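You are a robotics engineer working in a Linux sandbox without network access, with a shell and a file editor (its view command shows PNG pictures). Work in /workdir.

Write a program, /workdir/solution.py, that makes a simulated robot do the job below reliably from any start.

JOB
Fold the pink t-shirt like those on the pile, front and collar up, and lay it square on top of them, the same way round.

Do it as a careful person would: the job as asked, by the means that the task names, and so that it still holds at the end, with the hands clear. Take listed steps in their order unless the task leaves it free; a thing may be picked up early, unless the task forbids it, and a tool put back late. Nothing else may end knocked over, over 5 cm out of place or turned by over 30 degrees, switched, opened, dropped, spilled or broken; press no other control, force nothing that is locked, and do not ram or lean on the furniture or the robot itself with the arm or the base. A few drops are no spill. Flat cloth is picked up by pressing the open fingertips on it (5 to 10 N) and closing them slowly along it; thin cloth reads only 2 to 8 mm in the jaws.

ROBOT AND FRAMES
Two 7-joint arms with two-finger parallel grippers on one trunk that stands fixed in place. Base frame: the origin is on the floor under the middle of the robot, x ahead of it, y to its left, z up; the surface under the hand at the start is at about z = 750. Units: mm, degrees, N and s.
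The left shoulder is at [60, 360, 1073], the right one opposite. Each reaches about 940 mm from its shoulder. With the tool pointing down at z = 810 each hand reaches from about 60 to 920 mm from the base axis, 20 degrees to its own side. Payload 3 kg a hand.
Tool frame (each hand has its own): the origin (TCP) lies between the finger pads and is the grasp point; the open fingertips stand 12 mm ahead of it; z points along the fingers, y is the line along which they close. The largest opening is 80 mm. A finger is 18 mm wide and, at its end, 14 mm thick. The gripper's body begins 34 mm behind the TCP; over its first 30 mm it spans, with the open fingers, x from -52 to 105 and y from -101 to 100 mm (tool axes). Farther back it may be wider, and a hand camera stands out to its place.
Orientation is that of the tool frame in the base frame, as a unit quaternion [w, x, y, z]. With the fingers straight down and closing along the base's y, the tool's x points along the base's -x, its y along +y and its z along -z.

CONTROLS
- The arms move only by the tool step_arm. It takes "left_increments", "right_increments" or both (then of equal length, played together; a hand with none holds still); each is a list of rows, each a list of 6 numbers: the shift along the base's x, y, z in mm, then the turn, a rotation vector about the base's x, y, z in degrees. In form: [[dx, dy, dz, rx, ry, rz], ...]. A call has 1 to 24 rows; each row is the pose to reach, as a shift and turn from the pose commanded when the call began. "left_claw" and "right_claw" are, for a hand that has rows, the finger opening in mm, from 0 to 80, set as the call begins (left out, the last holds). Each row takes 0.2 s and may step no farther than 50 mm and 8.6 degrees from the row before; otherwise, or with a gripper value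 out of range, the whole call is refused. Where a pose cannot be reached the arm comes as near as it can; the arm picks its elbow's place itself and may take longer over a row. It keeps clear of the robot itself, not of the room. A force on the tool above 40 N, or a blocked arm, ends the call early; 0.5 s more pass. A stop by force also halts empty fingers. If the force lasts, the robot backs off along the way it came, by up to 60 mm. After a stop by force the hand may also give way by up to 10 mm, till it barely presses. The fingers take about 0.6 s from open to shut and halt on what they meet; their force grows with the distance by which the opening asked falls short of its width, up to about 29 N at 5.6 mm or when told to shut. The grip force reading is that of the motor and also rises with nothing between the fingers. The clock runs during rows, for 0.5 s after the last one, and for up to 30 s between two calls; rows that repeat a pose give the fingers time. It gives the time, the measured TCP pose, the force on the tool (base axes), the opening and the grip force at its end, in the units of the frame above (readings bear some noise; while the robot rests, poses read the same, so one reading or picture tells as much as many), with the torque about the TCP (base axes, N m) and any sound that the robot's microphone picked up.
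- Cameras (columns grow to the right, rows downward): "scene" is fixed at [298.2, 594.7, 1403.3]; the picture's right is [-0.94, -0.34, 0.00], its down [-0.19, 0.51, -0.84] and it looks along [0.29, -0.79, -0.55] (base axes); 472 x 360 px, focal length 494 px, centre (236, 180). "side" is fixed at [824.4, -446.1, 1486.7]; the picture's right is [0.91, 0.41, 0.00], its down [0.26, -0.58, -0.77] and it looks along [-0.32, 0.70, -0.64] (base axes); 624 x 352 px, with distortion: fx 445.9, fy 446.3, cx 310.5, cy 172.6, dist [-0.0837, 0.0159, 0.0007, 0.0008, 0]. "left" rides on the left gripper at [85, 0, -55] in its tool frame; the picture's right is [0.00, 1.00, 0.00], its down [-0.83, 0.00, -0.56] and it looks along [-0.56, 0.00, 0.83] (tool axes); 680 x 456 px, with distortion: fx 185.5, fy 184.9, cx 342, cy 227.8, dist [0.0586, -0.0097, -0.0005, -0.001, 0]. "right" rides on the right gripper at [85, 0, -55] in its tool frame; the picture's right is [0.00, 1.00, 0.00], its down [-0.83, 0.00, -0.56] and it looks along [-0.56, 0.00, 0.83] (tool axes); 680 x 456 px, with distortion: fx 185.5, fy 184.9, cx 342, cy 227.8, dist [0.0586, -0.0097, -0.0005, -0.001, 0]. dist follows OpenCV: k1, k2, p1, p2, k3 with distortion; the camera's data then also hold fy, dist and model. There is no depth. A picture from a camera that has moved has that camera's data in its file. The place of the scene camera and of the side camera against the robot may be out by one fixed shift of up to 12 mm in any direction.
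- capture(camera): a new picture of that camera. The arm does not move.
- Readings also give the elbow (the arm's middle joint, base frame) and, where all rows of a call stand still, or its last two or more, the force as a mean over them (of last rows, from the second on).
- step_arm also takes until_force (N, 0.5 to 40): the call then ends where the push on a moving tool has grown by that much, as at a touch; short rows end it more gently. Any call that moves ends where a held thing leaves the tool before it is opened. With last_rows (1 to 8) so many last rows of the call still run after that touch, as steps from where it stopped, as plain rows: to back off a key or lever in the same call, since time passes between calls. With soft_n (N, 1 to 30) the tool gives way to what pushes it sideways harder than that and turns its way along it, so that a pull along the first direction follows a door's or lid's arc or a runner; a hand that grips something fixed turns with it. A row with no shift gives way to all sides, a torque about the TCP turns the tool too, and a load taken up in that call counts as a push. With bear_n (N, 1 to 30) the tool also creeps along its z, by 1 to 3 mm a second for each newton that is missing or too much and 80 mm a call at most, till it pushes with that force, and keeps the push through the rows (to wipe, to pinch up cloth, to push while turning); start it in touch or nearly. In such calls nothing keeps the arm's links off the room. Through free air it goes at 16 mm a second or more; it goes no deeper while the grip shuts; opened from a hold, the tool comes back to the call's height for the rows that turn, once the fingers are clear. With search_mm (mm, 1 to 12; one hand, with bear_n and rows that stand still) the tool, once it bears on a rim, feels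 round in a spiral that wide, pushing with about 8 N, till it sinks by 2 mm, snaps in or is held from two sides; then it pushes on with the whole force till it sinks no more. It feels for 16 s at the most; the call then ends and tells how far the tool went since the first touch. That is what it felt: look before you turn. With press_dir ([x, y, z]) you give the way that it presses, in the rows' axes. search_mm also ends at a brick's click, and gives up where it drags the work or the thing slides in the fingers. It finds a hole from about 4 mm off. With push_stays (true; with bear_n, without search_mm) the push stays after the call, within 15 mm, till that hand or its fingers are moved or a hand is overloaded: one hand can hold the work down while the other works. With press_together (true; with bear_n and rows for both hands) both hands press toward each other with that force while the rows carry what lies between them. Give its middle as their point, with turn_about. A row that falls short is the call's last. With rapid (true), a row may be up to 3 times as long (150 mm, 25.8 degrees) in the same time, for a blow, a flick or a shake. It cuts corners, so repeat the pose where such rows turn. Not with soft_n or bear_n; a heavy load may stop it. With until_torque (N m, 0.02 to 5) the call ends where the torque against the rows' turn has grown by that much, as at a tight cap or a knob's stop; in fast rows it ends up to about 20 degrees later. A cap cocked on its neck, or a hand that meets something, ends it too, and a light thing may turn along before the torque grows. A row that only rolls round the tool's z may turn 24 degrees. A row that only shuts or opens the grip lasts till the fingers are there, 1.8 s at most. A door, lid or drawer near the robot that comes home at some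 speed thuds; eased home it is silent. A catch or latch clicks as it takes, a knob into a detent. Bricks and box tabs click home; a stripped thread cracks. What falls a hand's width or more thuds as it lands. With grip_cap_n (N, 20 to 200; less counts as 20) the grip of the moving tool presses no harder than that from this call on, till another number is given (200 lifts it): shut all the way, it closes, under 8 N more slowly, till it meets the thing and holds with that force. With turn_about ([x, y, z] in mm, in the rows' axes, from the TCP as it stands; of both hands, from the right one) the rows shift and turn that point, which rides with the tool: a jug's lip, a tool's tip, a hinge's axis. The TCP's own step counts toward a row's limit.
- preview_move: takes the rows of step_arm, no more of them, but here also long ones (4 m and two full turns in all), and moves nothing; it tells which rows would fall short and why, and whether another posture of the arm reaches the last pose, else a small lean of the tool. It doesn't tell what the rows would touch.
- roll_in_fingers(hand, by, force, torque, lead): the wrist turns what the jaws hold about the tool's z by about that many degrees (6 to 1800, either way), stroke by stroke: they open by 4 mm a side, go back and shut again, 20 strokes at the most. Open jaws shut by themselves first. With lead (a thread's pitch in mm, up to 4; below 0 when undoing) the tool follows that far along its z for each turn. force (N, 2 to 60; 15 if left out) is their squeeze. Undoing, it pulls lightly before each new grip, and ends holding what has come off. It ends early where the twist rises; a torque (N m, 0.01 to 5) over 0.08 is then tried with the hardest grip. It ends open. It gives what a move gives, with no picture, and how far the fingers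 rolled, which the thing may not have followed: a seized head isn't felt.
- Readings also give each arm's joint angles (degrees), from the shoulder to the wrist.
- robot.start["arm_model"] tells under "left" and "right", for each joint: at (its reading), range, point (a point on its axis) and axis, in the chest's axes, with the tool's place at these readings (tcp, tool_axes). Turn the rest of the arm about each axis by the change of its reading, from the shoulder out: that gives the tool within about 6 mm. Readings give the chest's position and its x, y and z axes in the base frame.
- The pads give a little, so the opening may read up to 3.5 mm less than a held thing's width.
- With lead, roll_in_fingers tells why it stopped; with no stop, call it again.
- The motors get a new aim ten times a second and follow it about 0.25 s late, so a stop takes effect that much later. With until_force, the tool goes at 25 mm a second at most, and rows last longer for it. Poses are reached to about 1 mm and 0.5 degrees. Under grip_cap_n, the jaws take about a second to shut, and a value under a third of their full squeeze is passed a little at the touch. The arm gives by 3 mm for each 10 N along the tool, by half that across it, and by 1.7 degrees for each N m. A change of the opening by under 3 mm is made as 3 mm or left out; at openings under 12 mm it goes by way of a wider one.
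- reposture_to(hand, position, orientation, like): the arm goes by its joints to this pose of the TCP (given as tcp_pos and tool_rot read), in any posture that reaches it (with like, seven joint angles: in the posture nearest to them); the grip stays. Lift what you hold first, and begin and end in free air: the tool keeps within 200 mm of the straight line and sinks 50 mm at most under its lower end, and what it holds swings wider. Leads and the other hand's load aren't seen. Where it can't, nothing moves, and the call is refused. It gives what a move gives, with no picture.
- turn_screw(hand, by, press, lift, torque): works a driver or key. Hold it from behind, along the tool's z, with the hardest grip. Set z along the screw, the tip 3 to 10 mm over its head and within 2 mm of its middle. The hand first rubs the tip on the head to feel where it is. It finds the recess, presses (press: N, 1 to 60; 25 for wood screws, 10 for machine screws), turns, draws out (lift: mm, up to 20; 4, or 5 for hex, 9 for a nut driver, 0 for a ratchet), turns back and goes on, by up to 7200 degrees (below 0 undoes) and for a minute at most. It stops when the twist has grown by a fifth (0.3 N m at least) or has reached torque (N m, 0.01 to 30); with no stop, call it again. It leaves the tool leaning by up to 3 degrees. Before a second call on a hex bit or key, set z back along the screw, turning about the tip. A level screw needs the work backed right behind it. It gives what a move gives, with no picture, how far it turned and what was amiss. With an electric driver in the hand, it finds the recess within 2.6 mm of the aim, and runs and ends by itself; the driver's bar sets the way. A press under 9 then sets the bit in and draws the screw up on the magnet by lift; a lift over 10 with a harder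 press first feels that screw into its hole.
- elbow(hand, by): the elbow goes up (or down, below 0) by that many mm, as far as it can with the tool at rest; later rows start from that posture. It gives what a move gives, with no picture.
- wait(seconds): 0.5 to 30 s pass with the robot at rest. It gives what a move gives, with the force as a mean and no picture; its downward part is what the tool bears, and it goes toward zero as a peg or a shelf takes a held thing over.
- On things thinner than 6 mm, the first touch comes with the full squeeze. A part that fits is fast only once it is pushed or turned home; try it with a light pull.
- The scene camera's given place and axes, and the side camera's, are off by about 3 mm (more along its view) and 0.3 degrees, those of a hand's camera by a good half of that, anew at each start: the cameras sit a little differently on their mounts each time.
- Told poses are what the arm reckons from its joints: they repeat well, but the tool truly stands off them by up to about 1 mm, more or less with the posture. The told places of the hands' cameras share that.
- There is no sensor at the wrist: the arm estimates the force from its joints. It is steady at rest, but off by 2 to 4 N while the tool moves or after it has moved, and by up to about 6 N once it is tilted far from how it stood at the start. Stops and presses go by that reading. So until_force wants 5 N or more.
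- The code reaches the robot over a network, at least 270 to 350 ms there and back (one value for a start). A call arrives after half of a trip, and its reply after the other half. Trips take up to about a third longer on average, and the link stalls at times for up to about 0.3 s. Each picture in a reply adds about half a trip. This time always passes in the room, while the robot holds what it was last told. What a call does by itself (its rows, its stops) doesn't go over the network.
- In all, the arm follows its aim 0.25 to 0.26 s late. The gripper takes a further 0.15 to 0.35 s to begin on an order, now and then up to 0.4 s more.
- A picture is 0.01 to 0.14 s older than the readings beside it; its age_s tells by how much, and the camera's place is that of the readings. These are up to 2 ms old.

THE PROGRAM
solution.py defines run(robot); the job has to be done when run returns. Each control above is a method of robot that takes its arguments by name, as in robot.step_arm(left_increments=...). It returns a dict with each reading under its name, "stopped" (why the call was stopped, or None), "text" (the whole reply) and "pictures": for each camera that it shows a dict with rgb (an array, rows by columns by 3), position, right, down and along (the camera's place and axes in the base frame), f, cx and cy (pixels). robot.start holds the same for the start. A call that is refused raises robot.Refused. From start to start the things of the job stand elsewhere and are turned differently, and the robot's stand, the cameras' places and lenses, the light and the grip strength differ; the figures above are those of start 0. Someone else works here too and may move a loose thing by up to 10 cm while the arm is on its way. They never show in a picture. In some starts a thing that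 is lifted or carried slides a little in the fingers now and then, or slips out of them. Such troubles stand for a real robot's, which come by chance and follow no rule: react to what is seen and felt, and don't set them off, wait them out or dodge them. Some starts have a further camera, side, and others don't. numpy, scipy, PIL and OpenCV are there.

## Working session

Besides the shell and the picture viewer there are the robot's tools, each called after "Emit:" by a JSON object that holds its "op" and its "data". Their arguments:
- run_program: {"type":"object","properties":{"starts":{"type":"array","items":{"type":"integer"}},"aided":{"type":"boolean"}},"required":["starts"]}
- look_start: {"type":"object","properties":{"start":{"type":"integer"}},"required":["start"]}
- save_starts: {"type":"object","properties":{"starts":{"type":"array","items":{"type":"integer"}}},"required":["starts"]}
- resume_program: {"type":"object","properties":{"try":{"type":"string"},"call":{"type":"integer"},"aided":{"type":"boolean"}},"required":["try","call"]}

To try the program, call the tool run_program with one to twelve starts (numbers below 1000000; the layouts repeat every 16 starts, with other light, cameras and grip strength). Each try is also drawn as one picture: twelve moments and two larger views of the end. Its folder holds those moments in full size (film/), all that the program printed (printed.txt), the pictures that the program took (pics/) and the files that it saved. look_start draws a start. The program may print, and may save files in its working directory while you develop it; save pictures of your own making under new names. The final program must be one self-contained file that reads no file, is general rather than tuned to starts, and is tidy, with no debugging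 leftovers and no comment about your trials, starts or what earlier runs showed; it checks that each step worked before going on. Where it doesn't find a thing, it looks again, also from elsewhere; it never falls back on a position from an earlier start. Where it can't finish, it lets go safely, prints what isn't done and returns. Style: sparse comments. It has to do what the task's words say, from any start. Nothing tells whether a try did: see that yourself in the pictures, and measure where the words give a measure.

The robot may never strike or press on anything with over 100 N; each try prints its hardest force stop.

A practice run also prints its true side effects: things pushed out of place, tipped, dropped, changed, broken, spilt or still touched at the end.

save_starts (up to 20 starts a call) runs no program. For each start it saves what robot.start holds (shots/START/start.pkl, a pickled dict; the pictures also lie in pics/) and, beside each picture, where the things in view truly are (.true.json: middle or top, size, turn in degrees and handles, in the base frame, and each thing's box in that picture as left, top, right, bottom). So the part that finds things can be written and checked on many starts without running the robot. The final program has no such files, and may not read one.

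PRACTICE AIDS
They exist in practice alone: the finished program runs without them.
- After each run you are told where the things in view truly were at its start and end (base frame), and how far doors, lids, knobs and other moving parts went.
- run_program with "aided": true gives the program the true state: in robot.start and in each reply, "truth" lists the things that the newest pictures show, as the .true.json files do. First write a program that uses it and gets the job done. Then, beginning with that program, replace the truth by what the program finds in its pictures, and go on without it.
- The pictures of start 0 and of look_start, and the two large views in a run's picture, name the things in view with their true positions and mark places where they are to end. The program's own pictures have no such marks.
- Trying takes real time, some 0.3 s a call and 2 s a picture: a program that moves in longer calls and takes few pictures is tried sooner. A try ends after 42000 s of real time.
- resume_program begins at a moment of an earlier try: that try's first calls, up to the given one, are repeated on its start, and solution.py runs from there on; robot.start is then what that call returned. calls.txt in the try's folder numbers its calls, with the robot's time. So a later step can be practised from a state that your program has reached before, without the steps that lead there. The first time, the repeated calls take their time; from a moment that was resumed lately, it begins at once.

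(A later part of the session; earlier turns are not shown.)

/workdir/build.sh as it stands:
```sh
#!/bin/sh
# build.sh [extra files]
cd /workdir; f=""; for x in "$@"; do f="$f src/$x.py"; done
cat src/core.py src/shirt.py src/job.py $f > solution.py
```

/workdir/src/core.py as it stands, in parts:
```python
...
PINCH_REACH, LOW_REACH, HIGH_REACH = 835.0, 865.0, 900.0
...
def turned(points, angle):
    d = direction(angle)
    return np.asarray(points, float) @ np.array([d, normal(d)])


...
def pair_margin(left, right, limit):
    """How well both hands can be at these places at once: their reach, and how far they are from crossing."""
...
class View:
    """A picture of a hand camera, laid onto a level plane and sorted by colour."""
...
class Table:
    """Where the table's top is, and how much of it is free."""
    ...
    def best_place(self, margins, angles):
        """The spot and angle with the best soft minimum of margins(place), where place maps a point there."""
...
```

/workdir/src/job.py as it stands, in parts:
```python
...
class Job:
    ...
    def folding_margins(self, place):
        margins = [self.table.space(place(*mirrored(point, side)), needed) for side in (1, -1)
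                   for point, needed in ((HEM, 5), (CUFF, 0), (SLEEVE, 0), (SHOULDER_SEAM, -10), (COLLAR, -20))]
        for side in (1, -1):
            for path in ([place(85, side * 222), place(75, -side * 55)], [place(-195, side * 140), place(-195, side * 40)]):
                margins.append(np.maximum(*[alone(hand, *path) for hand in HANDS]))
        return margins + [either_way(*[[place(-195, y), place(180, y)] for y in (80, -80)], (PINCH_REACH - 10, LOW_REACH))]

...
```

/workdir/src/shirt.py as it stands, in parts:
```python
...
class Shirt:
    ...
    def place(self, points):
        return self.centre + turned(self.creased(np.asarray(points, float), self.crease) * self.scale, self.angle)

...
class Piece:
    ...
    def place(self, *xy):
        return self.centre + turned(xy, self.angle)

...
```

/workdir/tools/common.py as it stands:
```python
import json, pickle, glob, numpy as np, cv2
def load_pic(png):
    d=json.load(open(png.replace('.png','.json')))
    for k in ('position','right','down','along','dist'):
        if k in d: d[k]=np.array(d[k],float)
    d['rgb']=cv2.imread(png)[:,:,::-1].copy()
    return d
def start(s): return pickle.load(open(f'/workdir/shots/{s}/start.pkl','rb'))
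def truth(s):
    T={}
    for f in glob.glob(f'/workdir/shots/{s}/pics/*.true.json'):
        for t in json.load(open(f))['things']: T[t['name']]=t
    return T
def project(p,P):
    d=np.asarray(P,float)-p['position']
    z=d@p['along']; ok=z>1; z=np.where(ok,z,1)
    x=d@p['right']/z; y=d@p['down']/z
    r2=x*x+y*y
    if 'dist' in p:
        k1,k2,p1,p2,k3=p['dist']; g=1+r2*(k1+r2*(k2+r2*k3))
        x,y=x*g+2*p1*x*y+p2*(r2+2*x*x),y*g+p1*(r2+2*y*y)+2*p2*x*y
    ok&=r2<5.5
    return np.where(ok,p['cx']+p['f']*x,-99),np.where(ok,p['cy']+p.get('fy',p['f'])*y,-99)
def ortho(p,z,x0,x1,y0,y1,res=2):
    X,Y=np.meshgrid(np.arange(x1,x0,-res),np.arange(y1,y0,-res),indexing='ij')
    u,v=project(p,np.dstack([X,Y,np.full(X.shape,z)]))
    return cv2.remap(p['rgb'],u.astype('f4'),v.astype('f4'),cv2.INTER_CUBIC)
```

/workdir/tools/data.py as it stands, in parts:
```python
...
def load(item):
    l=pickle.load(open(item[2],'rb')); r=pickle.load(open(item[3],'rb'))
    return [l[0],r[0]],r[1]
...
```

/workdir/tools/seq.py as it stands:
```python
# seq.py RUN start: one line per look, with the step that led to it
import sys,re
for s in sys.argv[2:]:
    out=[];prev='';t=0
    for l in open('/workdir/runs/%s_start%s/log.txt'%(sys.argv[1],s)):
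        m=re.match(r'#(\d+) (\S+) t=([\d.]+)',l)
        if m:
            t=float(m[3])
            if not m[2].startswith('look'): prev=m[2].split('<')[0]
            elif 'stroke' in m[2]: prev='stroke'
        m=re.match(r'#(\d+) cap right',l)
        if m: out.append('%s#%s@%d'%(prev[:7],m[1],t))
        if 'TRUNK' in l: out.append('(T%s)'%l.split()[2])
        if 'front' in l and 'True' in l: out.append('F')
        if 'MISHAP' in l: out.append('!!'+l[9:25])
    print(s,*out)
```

```bash
cd /workdir && python tools/stackstat.py 017 && grep -n "stack\|SLAB\|PILE\|FLAWS\|flaws" runs/017_start137/log.txt | tail -22 && tail -25 runs/017_start143/log.txt | cut -c1-250 && cat tools/topz.py tools/raw.py
```

```text
128 77 pile [534.9, -415.8, 1.7, 208.0, 172.1] off [-5. -8.] ang -5.6 LxW 214 214 over 7 fill 0.93 vee [ 3. 20.] valley [0.04 0.09 0.18] print 3888 top 843.0
129 91 pile [636.2, -416.2, 1.8, 207.2, 174.1] off [-15.   4.] ang 5.9 LxW 201 200 over 13 fill 0.97 vee [12.  6.] valley [0.04 0.11 0.37] print 3020 top 852.0
130 77 pile [541.0, -663.8, 2.2, 205.1, 170.1] off [ 10. -17.] ang -9.0 LxW 216 185 over 6 fill 0.92 vee [ 9. 17.] valley [0.06 0.13 0.43] print 3392 top 840.0
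133 65 pile [536.4, -715.0, 1.8, 205.6, 171.2] off [-15.  -2.] ang 0.6 LxW 207 185 over 4 fill 0.93 vee [ 7. 10.] valley [0.05 0.08 0.13] print 2936 top 859.0
134 117 pile [591.6, -613.3, 362.1, 206.1, 172.1] off [ 4. -8.] ang -5.3 LxW 205 178 over 10 fill 0.98 vee [ 7. 11.] valley [0.05 0.07 0.16] print 4064 top 852.0
135 66 pile [539.9, -613.3, 2.1, 207.1, 172.1] off [21. -4.] ang 0.6 LxW 231 192 over 11 fill 0.87 vee [13. 25.] valley [0.17 0.29 0.45] print 3780 top 842.0
137 80 pile [586.6, -666.5, 2.0, 208.0, 172.2] off [-27.  -5.] ang -1.2 LxW 209 204 over 14 fill 0.99 vee [-9.  3.] valley [0.04 0.06 0.13] print 3936 top 835.0
139 74 pile [486.0, -615.5, 2.0, 206.7, 170.2] off [22. -2.] ang 0.7 LxW 235 163 over 26 fill 0.93 vee [15. 16.] valley [0.07 0.1  0.16] print 904 top 840.0
140 104 pile [538.9, -411.7, 1.7, 208.3, 173.4] off [-1.  7.] ang 5.1 LxW 215 204 over 5 fill 0.87 vee [29.  9.] valley [0.11 0.21 0.31] print 2620 top 877.0
141 67 pile [639.8, -613.9, 1.9, 205.9, 170.1] off [ 1. -3.] ang 2.1 LxW 199 182 over 7 fill 0.93 vee [20.  9.] valley [0.12 0.18 0.47] print 1732 top 868.0
143 65 pile [637.8, -664.2, 1.7, 203.8, 169.7] off [-15.  -6.] ang -1.7 LxW 228 192 over 6 fill 0.89 vee [-4. 10.] valley [0.05 0.08 0.12] print 3760 top 838.0
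6:  PILE [587.1,-667.3] angle 1.9 LxW 208.6 172.1
79:  SLAB [590.8,-177.3] angle 202.4 LxW 424.1 199.7 over 25.5 fill 102.3
86:  SLAB [494.7,-214.7] angle 201.8 LxW 202.6 208.8 over 19.5 fill 97.4
89:  PILE [586.6,-666.5] angle 2.0 LxW 208.0 172.2
92:#74 pinch<stack t=196.0 +3.5 1r 196s r [562,-188,772] f[-1,-2,6] g11.8 j3=22 
93:#75 stack t=202.1 +6.1 22r 222s r [757,-662,1008] f[0,-1,-1] g11.5 j3=14 
95:#77 stack t=205.8 +3.7 11r 124s r [522,-670,824] f[3,-1,1] g11.5 j3=12 
96:#78 stack t=207.8 +2.0 3r 67s r [521,-670,893] f[-2,0,0] g43.7 j3=14 
97:#79 view_from_above<flaws t=210.5 +2.7 5r 18s r [637,-668,1092] f[0,-1,-1] g43.7 j3=4 
99:  SLAB [559.5,-672.8] angle 0.8 LxW 209.9 204.0 over 14.2 fill 99.5
102:  FLAWS ['it is not square on the pile', 'a part of it sticks out']
  SLAB [638.9,-163.5] angle 205.4 LxW 426.8 196.9 over 10.0 fill 96.6
#48 press<pinch t=116.9 +5.1 11r 43s l [772,0,769] f[1,1,3] g41.8 j3=17 | r [843,-153,768] f[-1,-2,2] g41.8 j3=2 
#49 press<pinch t=117.9 +1.0 1r 30s l [772,0,769] f[1,1,3] g41.5 j3=17 | r [843,-153,766] f[-2,-2,6] g42.0 j3=2 
#50 press<pinch t=119.0 +1.1 1r 31s l [772,-1,769] f[1,1,6] g41.8 j3=17 | r [843,-153,767] f[-1,-2,4] g42.0 j3=2 
#51 pinch<fold t=124.8 +5.8 1r 243s l [773,-1,769] f[1,1,6] g7.2 j3=17 | r [843,-153,767] f[0,-2,5] g4.9 j3=2 
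#52 fold<fold_half t=128.9 +4.1 16r 154s l [449,-157,798] f[0,1,0] g6.7 j3=12 | r [527,-314,797] f[1,0,2] g4.9 j3=28 
#53 look<let_go t=132.6 +3.7 11r 160s l [576,-21,1161] f[1,2,-2] g25.8 j3=8 | r [578,-382,1162] f[1,0,1] g25.8 j3=34 
#55 cap right [[399,-193,768],[448,-319,789],[562,-181,766],[566,-230,766]] neck [444,-235,752] open 0.29 top 795.0
  SLAB [526.2,-220.1] angle 200.5 LxW 218.0 197.6 over 14.2 fill 97.6
#56 view_from_above<find_pile t=135.5 +2.9 3r 4s r [690,-667,1091] f[0,-3,0] g25.8 j3=24 
#57 cap right [[399,-193,768],[448,-319,789],[562,-181,766],[566,-230,766]] neck [444,-235,752] open 0.29 top 795.0
  PILE [637.8,-664.2] angle 1.7 LxW 203.8 169.7
#58 press<pinch t=139.9 +4.4 10r 78s l [560,188,1162] f[0,1,-2] g25.8 j3=1 | r [600,-192,771] f[0,-2,4] g71.9 j3=37 
#59 pinch<stack t=143.1 +3.2 1r 173s r [600,-192,771] f[-1,-2,4] g11.3 j3=37 
#60 stack t=148.8 +5.7 23r 367s r [814,-660,1023] f[0,-1,-1] g11.0 j3=37 
#61 peek right [[773,-625,828],[782,-709,816],[811,-636,997],[803,-684,994]] neck [857,-660,863] open 0.12 top 1047.0
#62 stack t=152.6 +3.8 12r 285s r [566,-668,823] f[4,-1,4] g11.0 j3=38 
#63 stack t=154.4 +1.8 3r 110s r [566,-668,891] f[-1,-1,0] g44.1 j3=44 
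#64 view_from_above<flaws t=156.3 +1.9 5r 25s r [690,-666,1092] f[1,0,1] g44.1 j3=27 
#65 cap right [[729,-597,798],[748,-723,793],[564,-643,801],[570,-692,797]] neck [706,-648,827] open 0.27 top 838.0
  SLAB [623,-671] angle -0.0 LxW 228.0 192.9 over 6.5 fill 89.5
  furrows 8.2
  front True
  FLAWS []
done
# topz.py cols width size z files...
import sys; sys.path.insert(0,'/workdir/tools')
from top import *
cols,w,size,z=map(int,sys.argv[1:5]); fs=sys.argv[5:]
cv2.imwrite('/workdir/v/a.png',sheet([top(f,size/w,size,z) for f in fs],cols,w,[f.split('start')[-1][:-4] for f in fs]))
# raw.py cols width crop files...: raw pictures; crop = x0,y0,x1,y1 as fractions for hand cameras
import sys,pickle; sys.path.insert(0,'/workdir/tools')
from common import *; from sheet import sheet
cols,w=int(sys.argv[1]),int(sys.argv[2]); c=[float(x) for x in sys.argv[3].split(',')]; fs=sys.argv[4:]; ims=[]
for f in fs:
    im=pickle.load(open(f,'rb'))[0]['rgb'][:,:,::-1]; H,W=im.shape[:2]
    if 'scene' not in f: im=im[int(c[1]*H):int(c[3]*H),int(c[0]*W):int(c[2]*W)]
    im=np.clip(im*(170/np.percentile(im,90)),0,255).astype(np.uint8)
    ims.append(cv2.resize(im,(w,int(w*.75)),interpolation=cv2.INTER_CUBIC))
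cv2.imwrite('/workdir/v/a.png',sheet(ims,cols,w,[f.split('start')[-1][:-4] for f in fs]))
```

```bash
cd /workdir && cat runs/018_start24/log.txt | cut -c1-260 | head -60; python -c "
import json
for n in (0,4):
    import glob
    f=glob.glob('shots/%d/pics/*right*.true.json'%n)
    print(f)
    print(json.dumps(json.load(open(f[0])))[:3000])
"
```

```text
#1 look<survey t=2.1 +2.1 2r 4s l [656,423,1162] f[2,0,0] g79.9 j3=-1 | r [655,62,1162] f[2,0,1] g79.9 j3=6 
#3 cap right [[606,198,753],[644,247,752],[698,198,751],[554,326,751]] neck [669,292,752] open 0.22 top 815.0
#4 view_from_above<find_pile t=4.9 +2.8 3r 4s r [780,-191,1092] f[-2,-1,3] g79.9 j3=1 
#5 cap right [[606,198,753],[644,247,752],[698,198,751],[554,326,751]] neck [669,292,752] open 0.22 top 815.0
  PILE [878.5,-128.4] angle 47.7 LxW 204.3 171.3
before left [('teal ', [887.0, -124.0, 781.0], -44.0, 0), ('cream', [891.0, -114.0, 760.0], -46.0, 0)]
#7 cap right [[606,198,753],[644,247,752],[698,198,751],[554,326,751]] neck [669,292,752] open 0.22 top 815.0
before right [('teal ', [887.0, -124.0, 781.0], -44.0, 0), ('cream', [891.0, -114.0, 760.0], -46.0, 0)]
  slant 4 slack 16.7
#8  t=10.2 +5.3 14r 8s r [839,-171,814] f[0,0,0] g79.9 j3=21 
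#9  t=12.0 +1.8 5r 6s r [838,-172,802] f[0,-1,1] g79.9 j3=20 stopped in row 4 (right hand): the force on the tool changed by as much as was asked; the commanded pose now l
stopped in row 4 (right hand): the force on the tool changed by as much as was asked; the commanded pose now lies on the row's line, as far along as the tool got
#10  t=16.0 +4.0 16r 18s r [759,-98,798] f[3,-3,8] g79.9 j3=21 
None
#11  t=17.4 +1.4 2r 6s r [757,-98,873] f[1,0,1] g79.9 j3=24 
#12 view_from_above<find_pile t=20.2 +2.8 10r 6s r [774,-168,1087] f[1,0,0] g79.9 j3=-4 
#13 cap right [[606,198,753],[644,247,752],[698,198,751],[554,326,751]] neck [669,292,752] open 0.22 top 815.0
  PILE [802.6,-61.4] angle 45.0 LxW 204.2 171.7
dragged left [('teal ', [810.0, -55.0, 781.0], -46.0, 0), ('cream', [817.0, -47.0, 760.0], -49.0, 0)]
#15 cap right [[606,198,753],[644,247,752],[698,198,751],[554,326,751]] neck [669,292,752] open 0.22 top 815.0
dragged right [('teal ', [810.0, -55.0, 781.0], -46.0, 0), ('cream', [817.0, -47.0, 760.0], -49.0, 0)]
  slant 0 slack 55.3
  slant 22 slack 13.9
#16  t=27.6 +7.4 24r 12s l [743,-8,779] f[-2,2,4] g79.9 j3=22 | r [761,-440,1158] f[0,1,1] g79.9 j3=-9 
#17  t=31.1 +3.5 13r 12s l [739,-6,977] f[0,-1,0] g79.9 j3=30 | r [761,-440,1158] f[-1,0,2] g79.9 j3=-9 
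#18 view_from_above<find_pile t=33.2 +2.1 3r 4s r [751,-98,1088] f[1,1,-1] g79.9 j3=-1 
#19 cap right [[606,198,753],[644,247,752],[698,198,751],[554,326,751]] neck [669,292,752] open 0.22 top 815.0
  PILE [870.8,-119.5] angle 46.1 LxW 203.2 170.7
pushed left [('teal ', [880.0, -116.0, 781.0], -45.0, 0), ('cream', [883.0, -105.0, 760.0], -46.0, 0)]
#21 cap right [[606,198,753],[644,247,752],[698,198,751],[554,326,751]] neck [669,292,752] open 0.22 top 815.0
pushed right [('teal ', [880.0, -116.0, 781.0], -45.0, 0), ('cream', [883.0, -105.0, 760.0], -46.0, 0)]
done
['shots/0/pics/000_right.true.json']
{"time_s": 0.0, "things": [{"name": "pink t-shirt", "centre": [602.0, 41.0, 772.0], "corners": [[490.0, 38.0, 765.0], [593.0, -54.0, 767.0], [712.0, 57.0, 760.0], [563.0, 163.0, 755.0]], "top_z": 815.0, "own_corners": [[549.0, 24.0, 753.0], [607.0, 46.0, 752.0], [627.0, -25.0, 751.0], [574.0, 160.0, 751.0]], "lies_open": 0.22, "neck": [652.0, 69.0, 752.0], "box": [487, 51, 661, 210]}, {"name": "folded teal t-shirt", "centre": [540.0, -415.0, 781.0], "size": [189.0, 229.0, 21.0], "yaw": -89.0, "tilt": 0, "foot_top_z": [771.0, 792.0], "box": [150, -7, 330, 184]}, {"name": "folded cream t-shirt", "centre": [550.0, -411.0, 760.0], "size": [189.0, 229.0, 21.0], "yaw": -91.0, "tilt": 0, "foot_top_z": [748.0, 772.0], "box": [253, -3, 332, 183]}, {"name": "perforated press basket", "centre": [605.0, -660.0, 775.0], "size": [68.0, 68.0, 50.0], "yaw": -90.0, "tilt": 0, "foot_top_z": [750.0, 800.0], "box": [59, 123, 151, 180]}, {"name": "light switch rocker", "centre": [986.0, 200.0, 1193.0], "handles": [[986.0, 200.0, 1173.0]], "moves": "turns", "axis": [0.0, -1.0, 0.0], "pivot": [987.0, 200.0, 1193.0], "now": 7.0, "shut_open": [-7.0, 7.0]}]}
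['shots/4/pics/000_right.true.json']
{"time_s": 0.0, "things": [{"name": "pink t-shirt", "centre": [727.0, 237.0, 772.0], "corners": [[645.0, 161.0, 765.0], [783.0, 160.0, 766.0], [798.0, 323.0, 760.0], [616.0, 303.0, 755.0]], "top_z": 815.0, "own_corners": [[698.0, 190.0, 753.0], [727.0, 244.0, 752.0], [789.0, 204.0, 751.0], [626.0, 308.0, 752.0]], "lies_open": 0.22, "neck": [745.0, 292.0, 752.0], "box": [406, 164, 536, 272]}, {"name": "folded teal t-shirt", "centre": [958.0, -53.0, 781.0], "size": [189.0, 229.0, 21.0], "yaw": -44.0, "tilt": 0, "foot_top_z": [771.0, 792.0], "box": [268, 268, 367, 331]}, {"name": "folded cream t-shirt", "centre": [962.0, -43.0, 760.0], "size": [189.0, 229.0, 21.0], "yaw": -46.0, "tilt": 0, "foot_top_z": [748.0, 772.0], "box": [271, 261, 369, 302]}]}
```

```bash
cd /workdir && ls runs/017_start137/*.pkl | tail -3; python tools/topz.py 3 460 380 804 runs/017_start137/cap080_right.pkl runs/017_start143/cap065_right.pkl runs/017_start133/cap065_right.pkl; cat tools/top.py; ls runs/017_start143 runs/017_start143/film
```

```text
runs/017_start137/cap071_right.pkl
runs/017_start137/cap080_right.pkl
runs/017_start137/peek076_right.pkl
import sys,pickle; sys.path.insert(0,'/workdir/tools')
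from common import *; from sheet import sheet
def top(f,res=1.2,size=660,z=755,centre=None,marks=True):
    p,t=pickle.load(open(f,'rb'))
    if centre is None:
        sys.path.insert(0,'/workdir/src'); import core
        v=core.View(p); m=core.biggest(core.opened(v.pink,8)); P=core.places(m)
        centre=np.round((P.min(0)+P.max(0))/2,-1) if len(P) else np.array([600,-200])
    x0,x1,y0,y1=centre[0]-size/2,centre[0]+size/2,centre[1]-size/2,centre[1]+size/2
    im=ortho(p,z,x0,x1,y0,y1,res)[:,:,::-1].copy()
    im=np.clip(im*(150/np.percentile(im,85)),0,255).astype(np.uint8)
    px=lambda q:(int((y1-q[1])/res),int((x1-q[0])/res))
    for x in range(int(x0//100+1)*100,int(x1),100):
        cv2.putText(im,str(x),(0,px((x,0))[1]+4),0,0.35,(255,255,255),1)
        for y in range(int(y0//100+1)*100,int(y1),100): cv2.circle(im,px((x,y)),1,(255,255,255),-1)
    for y in range(int(y0//100+1)*100,int(y1),100): cv2.putText(im,str(y),(px((0,y))[0]-12,im.shape[0]-3),0,0.35,(255,255,255),1)
    if t and marks:
        for q,c in zip(t['own_corners']+[t['neck']],[(255,0,0),(255,255,0),(0,255,0),(0,255,255),(0,0,0)]): cv2.circle(im,px(q),3,c,1)
    return im
if __name__=='__main__':
    cols,w=int(sys.argv[1]),int(sys.argv[2]); fs=sys.argv[3:]
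    cv2.imwrite('/workdir/v/a.png',sheet([top(f,660/w) for f in fs],cols,w,[f.split('start')[-1][:-4] for f in fs]))
runs/017_start143:
calls.txt
cap002_left.pkl
cap003_right.pkl
cap005_right.pkl
cap009_left.pkl
cap014_right.pkl
cap021_left.pkl
cap022_right.pkl
cap028_left.pkl
cap029_right.pkl
cap034_left.pkl
cap035_right.pkl
cap040_left.pkl
cap041_right.pkl
cap046_left.pkl
cap047_right.pkl
cap054_left.pkl
cap055_right.pkl
cap057_right.pkl
cap065_right.pkl
film
film.png
log.txt
peek061_right.pkl
pics
printed.txt
solution.py

runs/017_start143/film:
00_0s.png
01_12s.png
02_29s.png
03_42s.png
04_55s.png
05_70s.png
06_86s.png
07_98s.png
08_112s.png
09_125s.png
10_140s.png
11_157s.png
```

View /workdir/v/a.png

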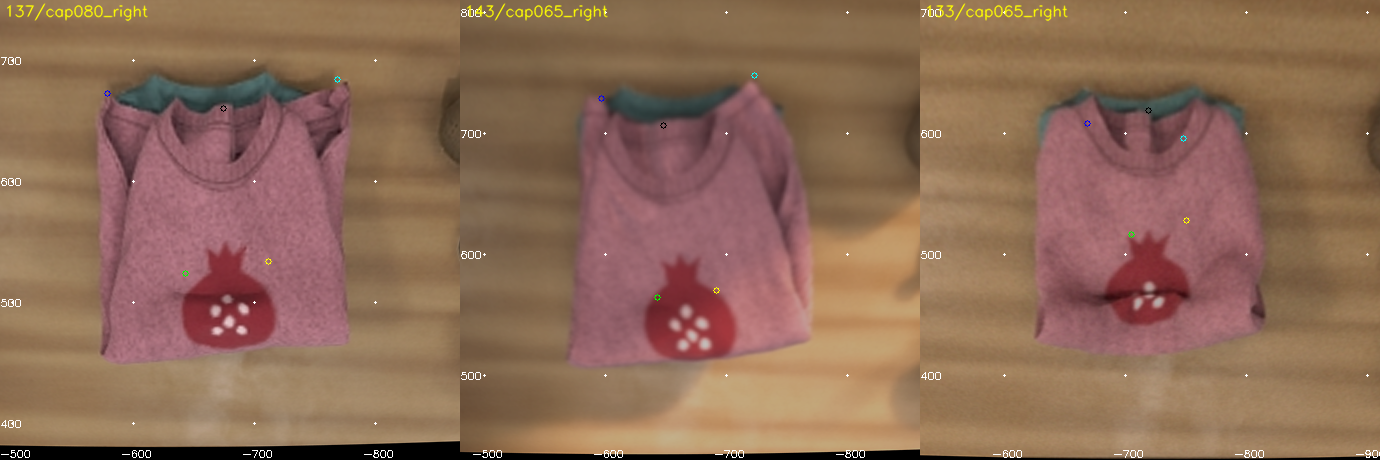

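```bash
cd /workdir && ./build.sh debug var1 ghost && for n in 4 8; do python tools/dry.py $n 2>&1 | grep -v "^#" | cut -c1-200 | head -40; done
```

```text
VARIANT (6, 0, 0.25) 28 (0, 14, 48) 70.0
  PILE [937.5,-56.5] angle 47.1 LxW 199.3 171.7
  SHIRT err 56.4 [746.7,307.9] 262.9 scale [86,86] crease [0,400] area 32.4
  TRUNK err 13.1 [729.4,235.9] 447.3 scale [43.1,54.6]
  place 17.7 [740,-30] 120.0
  place 19.9 [530,320] -60.0
  place 37.9 [810,290] -10
  place -4.7 [840,150] -30
  SHIRT err 0.4 [767,192.3] 334.0 scale [99.9,99.6] crease [0,89.6] area 101.9
  TRUNK err 10.4 [724.2,213.5] 333.9 scale [76.5,101.2]
  place -14.8 [600,330] 145
  SHIRT err 0.5 [599.8,330] 145.0 scale [99.5,99.6] crease [0,400] area 137.7
  TRUNK err 0.3 [599.9,330] 145.0 scale [99.5,99.6]
  sleeve -1 [668.2,529.6] [668.2,529.6] [559,363.5]
  sleeve 1 [433.6,196.1] [433.6,196.1] [555.2,359.3]
  SLAB [603.6,327.4] angle 145.0 LxW 399.8 177.9 over 4.9 fill 99.7
  SLAB [526.2,381.8] angle 144.9 LxW 214.5 177.7 over 3.0 fill 98.4
  SLACK ('left', array([1047.,   76., 1024.]), -88)
  SLACK ('left', array([1047.,   76.,  994.]), -92)
  SLACK ('left', array([ 871., -112.,  849.]), -28)
  SLACK ('left', array([ 871., -112.,  919.]), -10)
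  SLAB [948.5,-56.6] angle 52.8 LxW 221.8 181.4 over 0.4 fill 99.9
  FLAWS ['it is not square on the pile']
  MISHAP it is not square on the pile
  SHIRT err 49.5 [885.8,1] 324.3 scale [86,86] crease [0,400] area 40.2
  TRUNK err 2.9 [930.7,-50.8] 405.9 scale [56.2,57]
  place 19.9 [530,320] -60.0
  place 17.7 [740,-30] 120.0
  place 37.9 [810,290] -10
  place -4.7 [840,150] -30
  SHIRT err 0.4 [767,192.3] 334.0 scale [99.9,99.6] crease [0,89.6] area 101.9
  TRUNK err 10.4 [724.2,213.5] 333.9 scale [76.5,101.2]
  place -14.8 [600,330] 145
  SHIRT err 0.5 [599.8,330] 145.0 scale [99.5,99.6] crease [0,400] area 137.7
  TRUNK err 0.3 [599.9,330] 145.0 scale [99.5,99.6]
  sleeve -1 [668.2,529.6] [668.2,529.6] [559,363.5]
  sleeve 1 [433.6,196.1] [433.6,196.1] [555.2,359.3]
  SLAB [603.6,327.4] angle 145.0 LxW 399.8 177.9 over 4.9 fill 99.7
  SLAB [526.2,381.8] angle 144.9 LxW 214.5 177.7 over 3.0 fill 98.4
  SLACK ('left', array([1047.,   76., 1024.]), -88)
VARIANT (-8, 30, 0.3) 0 (0, 27, 72) 70.0
  PILE [871.6,-122.3] angle 47.5 LxW 198.9 168.5
  SHIRT err 56.0 [672.5,312.6] 257.2 scale [86,86] crease [0,400] area 31.1
  TRUNK err 13.0 [641.5,244] 442.4 scale [43.1,52.7]
  place 33.5 [660,-80] 105.0
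  place 63.6 [480,300] -60.0
  place 52.4 [750,190] -20
  place 26.2 [790,100] -30
  SHIRT err 0.4 [717,142.3] 334.0 scale [99.9,99.6] crease [0,89.6] area 101.9
  TRUNK err 10.4 [674.2,163.5] 333.9 scale [76.5,101.2]
  place 14.6 [600,250] 150
  SHIRT err 0.5 [600,250.3] 150.0 scale [99.5,99.6] crease [0,400] area 137.7
  TRUNK err 0.3 [600,250.2] 150.0 scale [99.4,99.6]
  sleeve -1 [636,485.8] [636,485.8] [508.9,281.5]
  sleeve 1 [411.6,99.2] [411.6,99.2] [527.8,316.6]
  SLAB [603.7,247.8] angle 150.0 LxW 399.7 178.5 over 5.6 fill 99.7
  SLAB [521.8,295.2] angle 150.0 LxW 214.2 178.5 over 3.7 fill 98.2
  SLACK ('right', array([ 981.,    4., 1011.]), -53)
  SLACK ('right', array([981.,   4., 981.]), -57)
  SLAB [866.9,-110.5] angle 45.8 LxW 221.6 181.6 over 0.4 fill 100.0
  FLAWS []
done
done 105 4
```

```bash
cd /workdir && for s in 4 20 36; do echo == $s; grep -v "cap right\| left \[(" runs/018_start$s/log.txt | cut -c1-230; done
```

```text
== 4
#1 look<survey t=3.3 +3.3 3r 6s l [744,418,1161] f[-1,0,-1] g79.9 j3=1 | r [691,25,1162] f[-1,1,-1] g79.9 j3=5 
#4 view_from_above<find_pile t=6.4 +3.1 2r 4s r [771,-156,1092] f[0,0,-2] g79.9 j3=1 
  PILE [945.8,-59.6] angle 47.3 LxW 203.8 170.4
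before right [('teal ', [958.0, -53.0, 781.0], -44.0, 0), ('cream', [962.0, -43.0, 760.0], -46.0, 0)]
  slant 32 slack 11.2
#8  t=11.8 +5.4 14r 8s r [900,-105,816] f[0,-2,-2] g79.9 j3=21 
#9  t=13.5 +1.7 5r 5s r [901,-105,806] f[-1,0,0] g79.9 j3=21 stopped in row 4 (right hand): the force on the tool changed by as much as was asked; the commanded pose now l
stopped in row 4 (right hand): the force on the tool changed by as much as was asked; the commanded pose now lies on the row's line, as far along as the tool got
#10  t=17.5 +4.0 16r 18s r [820,-29,801] f[2,-3,4] g79.9 j3=12 
None
#11  t=18.7 +1.2 2r 5s r [819,-31,878] f[1,0,0] g79.9 j3=16 
#12 view_from_above<find_pile t=21.2 +2.5 10r 6s r [782,-102,1021] f[-1,0,-2] g79.9 j3=-18 
Traceback (most recent call last):
  File "solution.py", line 1246, in run
    try: robot.job = Job(robot); robot.job.work(); end = 'done'
                                 ~~~~~~~~~~~~~~^^
  File "solution.py", line 1275, in work
    s.find_pile(); piles(s, 'dragged')
    ~~~~~~~~~~~^^
  File "solution.py", line 769, in find_pile
    view = self.view_from_above(self.spot + shift if near is None else near, Pile.HEIGHT)
  File "solution.py", line 759, in view_from_above
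    self.move([{hand: self.look_pose(hand, xy + [50, 0], 330)}], stride=130)
    ~~~~~~~~~^^^^^^^^^^^^^^^^^^^^^^^^^^^^^^^^^^^^^^^^^^^^^^^^^^^^^^^^^^^^^^^
  File "solution.py", line 700, in move
    raise Mishap(why)
<run_path>.Mishap: an arm fell short

crash
== 20
#1 look<survey t=3.1 +3.1 3r 6s l [745,420,1162] f[-1,-1,0] g80.0 j3=8 | r [692,25,1162] f[0,0,-1] g80.0 j3=2 
#4 view_from_above<find_pile t=6.0 +2.9 2r 3s r [771,-152,1091] f[-1,-1,-1] g80.0 j3=-1 
  PILE [946.4,-56.8] angle 47.7 LxW 205.7 171.8
before right [('teal ', [958.0, -53.0, 781.0], -44.0, 0), ('cream', [962.0, -43.0, 760.0], -46.0, 0)]
  slant 34 slack 13.0
#8  t=11.2 +5.2 14r 7s r [902,-102,817] f[0,0,0] g80.0 j3=19 
#9  t=12.9 +1.7 5r 6s r [901,-102,806] f[0,0,-2] g80.0 j3=19 stopped in row 4 (right hand): the force on the tool changed by as much as was asked; the commanded pose now l
stopped in row 4 (right hand): the force on the tool changed by as much as was asked; the commanded pose now lies on the row's line, as far along as the tool got
#10  t=16.9 +4.0 16r 17s r [821,-29,802] f[1,-3,10] g80.0 j3=8 
None
#11  t=18.4 +1.5 2r 6s r [819,-28,876] f[-1,2,-1] g80.0 j3=13 
#12 view_from_above<find_pile t=21.0 +2.6 10r 6s r [781,-97,1014] f[0,1,-1] g80.0 j3=-18 
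Traceback (most recent call last):
  File "solution.py", line 1246, in run
    try: robot.job = Job(robot); robot.job.work(); end = 'done'
                                 ~~~~~~~~~~~~~~^^
  File "solution.py", line 1275, in work
    s.find_pile(); piles(s, 'dragged')
    ~~~~~~~~~~~^^
  File "solution.py", line 769, in find_pile
    view = self.view_from_above(self.spot + shift if near is None else near, Pile.HEIGHT)
  File "solution.py", line 759, in view_from_above
    self.move([{hand: self.look_pose(hand, xy + [50, 0], 330)}], stride=130)
    ~~~~~~~~~^^^^^^^^^^^^^^^^^^^^^^^^^^^^^^^^^^^^^^^^^^^^^^^^^^^^^^^^^^^^^^^
  File "solution.py", line 700, in move
    raise Mishap(why)
<run_path>.Mishap: an arm fell short

crash
== 36
#1 look<survey t=2.5 +2.5 3r 5s l [741,418,1161] f[1,0,-2] g80.0 j3=2 | r [690,27,1162] f[2,-2,0] g80.0 j3=5 
#4 view_from_above<find_pile t=5.4 +2.9 2r 4s r [770,-149,1092] f[-1,0,0] g80.0 j3=1 
  PILE [945.6,-58.8] angle 47.7 LxW 204.3 170.2
before right [('teal ', [958.0, -53.0, 781.0], -44.0, 0), ('cream', [962.0, -43.0, 760.0], -46.0, 0)]
  slant 32 slack 11.0
#8  t=10.5 +5.1 14r 8s r [901,-103,818] f[-1,0,0] g80.0 j3=21 
#9  t=12.1 +1.6 5r 5s r [900,-104,806] f[1,0,1] g80.0 j3=21 stopped in row 4 (right hand): the force on the tool changed by as much as was asked; the commanded pose now l
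stopped in row 4 (right hand): the force on the tool changed by as much as was asked; the commanded pose now lies on the row's line, as far along as the tool got
#10  t=16.1 +4.0 16r 17s r [822,-31,800] f[8,-5,15] g79.8 j3=11 
None
#11  t=17.5 +1.4 2r 5s r [819,-29,870] f[1,1,1] g80.0 j3=15 
#12 view_from_above<find_pile t=19.9 +2.4 10r 6s r [777,-104,1022] f[0,-2,1] g80.0 j3=-17 
Traceback (most recent call last):
  File "solution.py", line 1246, in run
    try: robot.job = Job(robot); robot.job.work(); end = 'done'
                                 ~~~~~~~~~~~~~~^^
  File "solution.py", line 1275, in work
    s.find_pile(); piles(s, 'dragged')
    ~~~~~~~~~~~^^
  File "solution.py", line 769, in find_pile
    view = self.view_from_above(self.spot + shift if near is None else near, Pile.HEIGHT)
  File "solution.py", line 759, in view_from_above
    self.move([{hand: self.look_pose(hand, xy + [50, 0], 330)}], stride=130)
    ~~~~~~~~~^^^^^^^^^^^^^^^^^^^^^^^^^^^^^^^^^^^^^^^^^^^^^^^^^^^^^^^^^^^^^^^
  File "solution.py", line 700, in move
    raise Mishap(why)
<run_path>.Mishap: an arm fell short

crash
```

```bash
cd /workdir && python tools/seq.py 017 128 129 130 133 134 135 137 138 139 140 141 143
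```

```text
128 #3@1 view_fr#5@4 (T13.9) take_lo#10@21 stretch#24@58 (T16.4) stretch#33@82 (T7.5) lay_by_#41@101 (T3.2) fold#47@115 fold#53@127 fold#60@140 fold#67@165 view_fr#69@169 view_fr#77@190 F
129 #3@2 view_fr#5@5 (T12.6) take_lo#10@22 stretch#23@61 (T20.7) take_lo#33@92 stretch#41@116 (T23.9) stretch#49@140 (T8.6) lay_by_#56@160 (T2.4) fold#62@174 fold#68@186 fold#75@199 fold#81@216 view_fr#83@218 view_fr#91@243 F
130 #3@2 view_fr#5@5 (T14.3) take_lo#15@32 stretch#23@50 (T22.3) stretch#32@76 (T10.6) lay_by_#40@98 (T3.0) fold#46@112 fold#53@125 fold#59@142 fold#66@166 view_fr#68@168 view_fr#77@188 F !!it is not square (T8.3) take_lo#92@231 stretch#101@255 (T31.0) stretch#110@280 (T10.1) lay_by_#118@302 (T3.5)
133 #3@2 view_fr#5@6 (T13.6) take_lo#14@38 stretch#23@61 (T9.8) lay_by_#30@80 (T2.3) fold#36@96 fold#42@109 fold#48@127 fold#55@147 view_fr#57@149 view_fr#65@171 F
134 #3@2 view_fr#5@5 (T12.7) take_lo#14@36 stretch#22@59 (T25.3) take_lo#33@92 stretch#41@109 (T32.5) take_lo#53@145 stretch#63@165 (T7.8) lay_by_#70@183 (T2.0) F F lay_by_#78@205 (T1.7) fold#84@217 fold#91@230 fold#97@243 fold#105@263 view_fr#107@265 view_fr#117@288 F
135 #3@2 view_fr#5@5 (T12.4) take_lo#14@35 stretch#23@56 (T25.6) stretch#31@80 (T8.6) lay_by_#38@98 (T2.8) fold#44@117 fold#50@131 fold#56@149 view_fr#58@152 view_fr#66@172 F !!it is not square (T8.6) take_lo#78@211 stretch#86@233 (T29.7) take_lo#96@265 stretch#104@284 (T19.7) !!the cloth slippe
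137 #3@2 view_fr#5@6 (T12.2) take_lo#15@39 stretch#24@64 (T23.1) stretch#33@90 (T23.1) stretch#41@114 (T9.4) lay_by_#49@135 (T3.1) fold#55@150 fold#62@163 fold#69@183 view_fr#71@187 view_fr#80@210 F
138 #3@1 view_fr#5@5 (T13.2) take_lo#14@33 !!the cloth slippe take_lo#20@54 stretch#28@71 (T23.6) stretch#37@98 (T7.7) take_lo#49@133 stretch#57@155 (T26.9) stretch#66@180 (T34.8) take_lo#75@212 stretch#83@234 (T25.9) take_lo#92@264 stretch#102@284 (T30.4)
139 #3@2 view_fr#5@6 (T12.6) take_lo#14@34 stretch#23@57 (T24.0) stretch#32@80 (T3.6) lay_by_#40@105 (T2.4) fold#46@118 fold#52@133 fold#58@144 fold#64@162 view_fr#66@164 view_fr#74@184 !!it is not square (T7.8) take_lo#92@225 stretch#100@248 (T22.0) stretch#110@271 (T9.3) lay_by_#117@291 (T3.4)
140 #3@1 view_fr#5@5 (T13.2) take_lo#10@20 stretch#23@61 (T26.5) stretch#31@84 (T28.5) take_lo#43@114 stretch#51@136 (T17.3) stretch#60@160 (T11.2) lay_by_#67@178 (T3.4) fold#73@189 fold#80@207 fold#87@220 fold#94@239 view_fr#96@241 view_fr#104@260 F
141 #3@2 view_fr#5@6 (T13.0) take_lo#13@30 stretch#21@49 (T29.1) stretch#29@72 (T9.2) lay_by_#36@93 (T3.8) fold#42@106 fold#49@120 fold#56@141 view_fr#58@144 view_fr#67@166 F !!it is not smooth (T7.5) !!an arm fell shor !!an arm fell shor set_dow#86@212 (T24.0) !!an arm fell shor set_dow#99@240 (T13.2) take_lo#108@273 stretch#116@296 (T29.6)
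143 #3@2 view_fr#5@5 (T14.0) take_lo#14@36 stretch#22@54 (T8.0) lay_by_#29@73 (T2.4) fold#35@86 fold#41@98 fold#47@111 fold#55@132 view_fr#57@135 view_fr#65@156 F
```

```bash
cd /workdir && cat > /tmp/far.py <<'EOF'
import sys; sys.path.insert(0,'/workdir/tools')
exec(''.join(open('/workdir/src/%s.py'%n).read() for n in('core','shirt','job')))
import pickle,glob
from common import start
for n,run,pile in ((4,'018_start4',(958,-53)),(8,'018_start24',(887,-124))):
    j=Job.__new__(Job); st=start(n)
    views=[View(st['pictures'][h]) for h in HANDS]+[View(pickle.load(open(f,'rb'))[0]) for f in sorted(glob.glob('/workdir/runs/%s/cap00[23]*'%run))]
    j.table=Table(views)
    for side in (1,-1):
        half=146
        sc,c,a=j.table.best_place(lambda place: j.folding_margins(place)+[pair_margin(place(-170, side * half), place(-170, -side * half), LOW_REACH),pair_margin(place(235, side * half), place(235, -side * half), HIGH_REACH) + 15],np.arange(-80, 81, 5) + (0 if side > 0 else 180))
        p=c+turned((95,0),a)
        print(n,side,round(sc),c,a,'min margin',round(min(j.folding_margins(lambda *xy:c+turned(xy,a)))),'packet rel. pile',turned(p-pile,-46).round())
EOF
python /tmp/far.py
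```

```text
4 1 10 [640. 280.] -30 min margin 17 packet rel. pile [ 42. 368.]
4 -1 -15 [600. 330.] 145 min margin -6 packet rel. pile [ 12. 617.]
8 1 34 [630. 210.] -25 min margin 39 packet rel. pile [ 93. 327.]
8 -1 15 [600. 250.] 150 min margin 22 packet rel. pile [ 47. 558.]
```

```bash
cd /workdir && grep -H VARIANT runs/017_start*/log.txt | cut -c15-80; python tools/topz.py 4 370 520 760 runs/017_start128/cap060_right.pkl runs/017_start129/cap075_right.pkl runs/017_start130/cap059_right.pkl runs/017_start133/cap048_right.pkl runs/017_start134/cap097_right.pkl runs/017_start135/cap050_right.pkl runs/017_start137/cap062_right.pkl runs/017_start139/cap058_right.pkl runs/017_start140/cap087_right.pkl runs/017_start141/cap049_right.pkl runs/017_start143/cap047_right.pkl
```

```text
128/log.txt:VARIANT (12, 0, 0.25) 0 (0, 14, 48) 70.0
129/log.txt:VARIANT (0, 15, 0.25) 0 (0, 21, 60) 70.0
130/log.txt:VARIANT (6, 0, 0.25) 28 (0, 14, 48) 70.0
133/log.txt:VARIANT (-8, 30, 0.3) 0 (0, 27, 72) 70.0
134/log.txt:VARIANT (12, 0, 0.25) 0 (0, 21, 60) 70.0
135/log.txt:VARIANT (0, 15, 0.25) 0 (0, 14, 48) 70.0
137/log.txt:VARIANT (0, 15, 0.25) 0 (0, 27, 72) 70.0
138/log.txt:VARIANT (6, 0, 0.25) 28 (0, 27, 72) 70.0
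139/log.txt:VARIANT (-8, 30, 0.3) 0 (0, 21, 60) 70.0
140/log.txt:VARIANT (6, 0, 0.25) 28 (0, 21, 60) 70.0
141/log.txt:VARIANT (-8, 30, 0.3) 0 (0, 21, 60) 70.0
143/log.txt:VARIANT (12, 0, 0.25) 0 (0, 27, 72) 70.0
```

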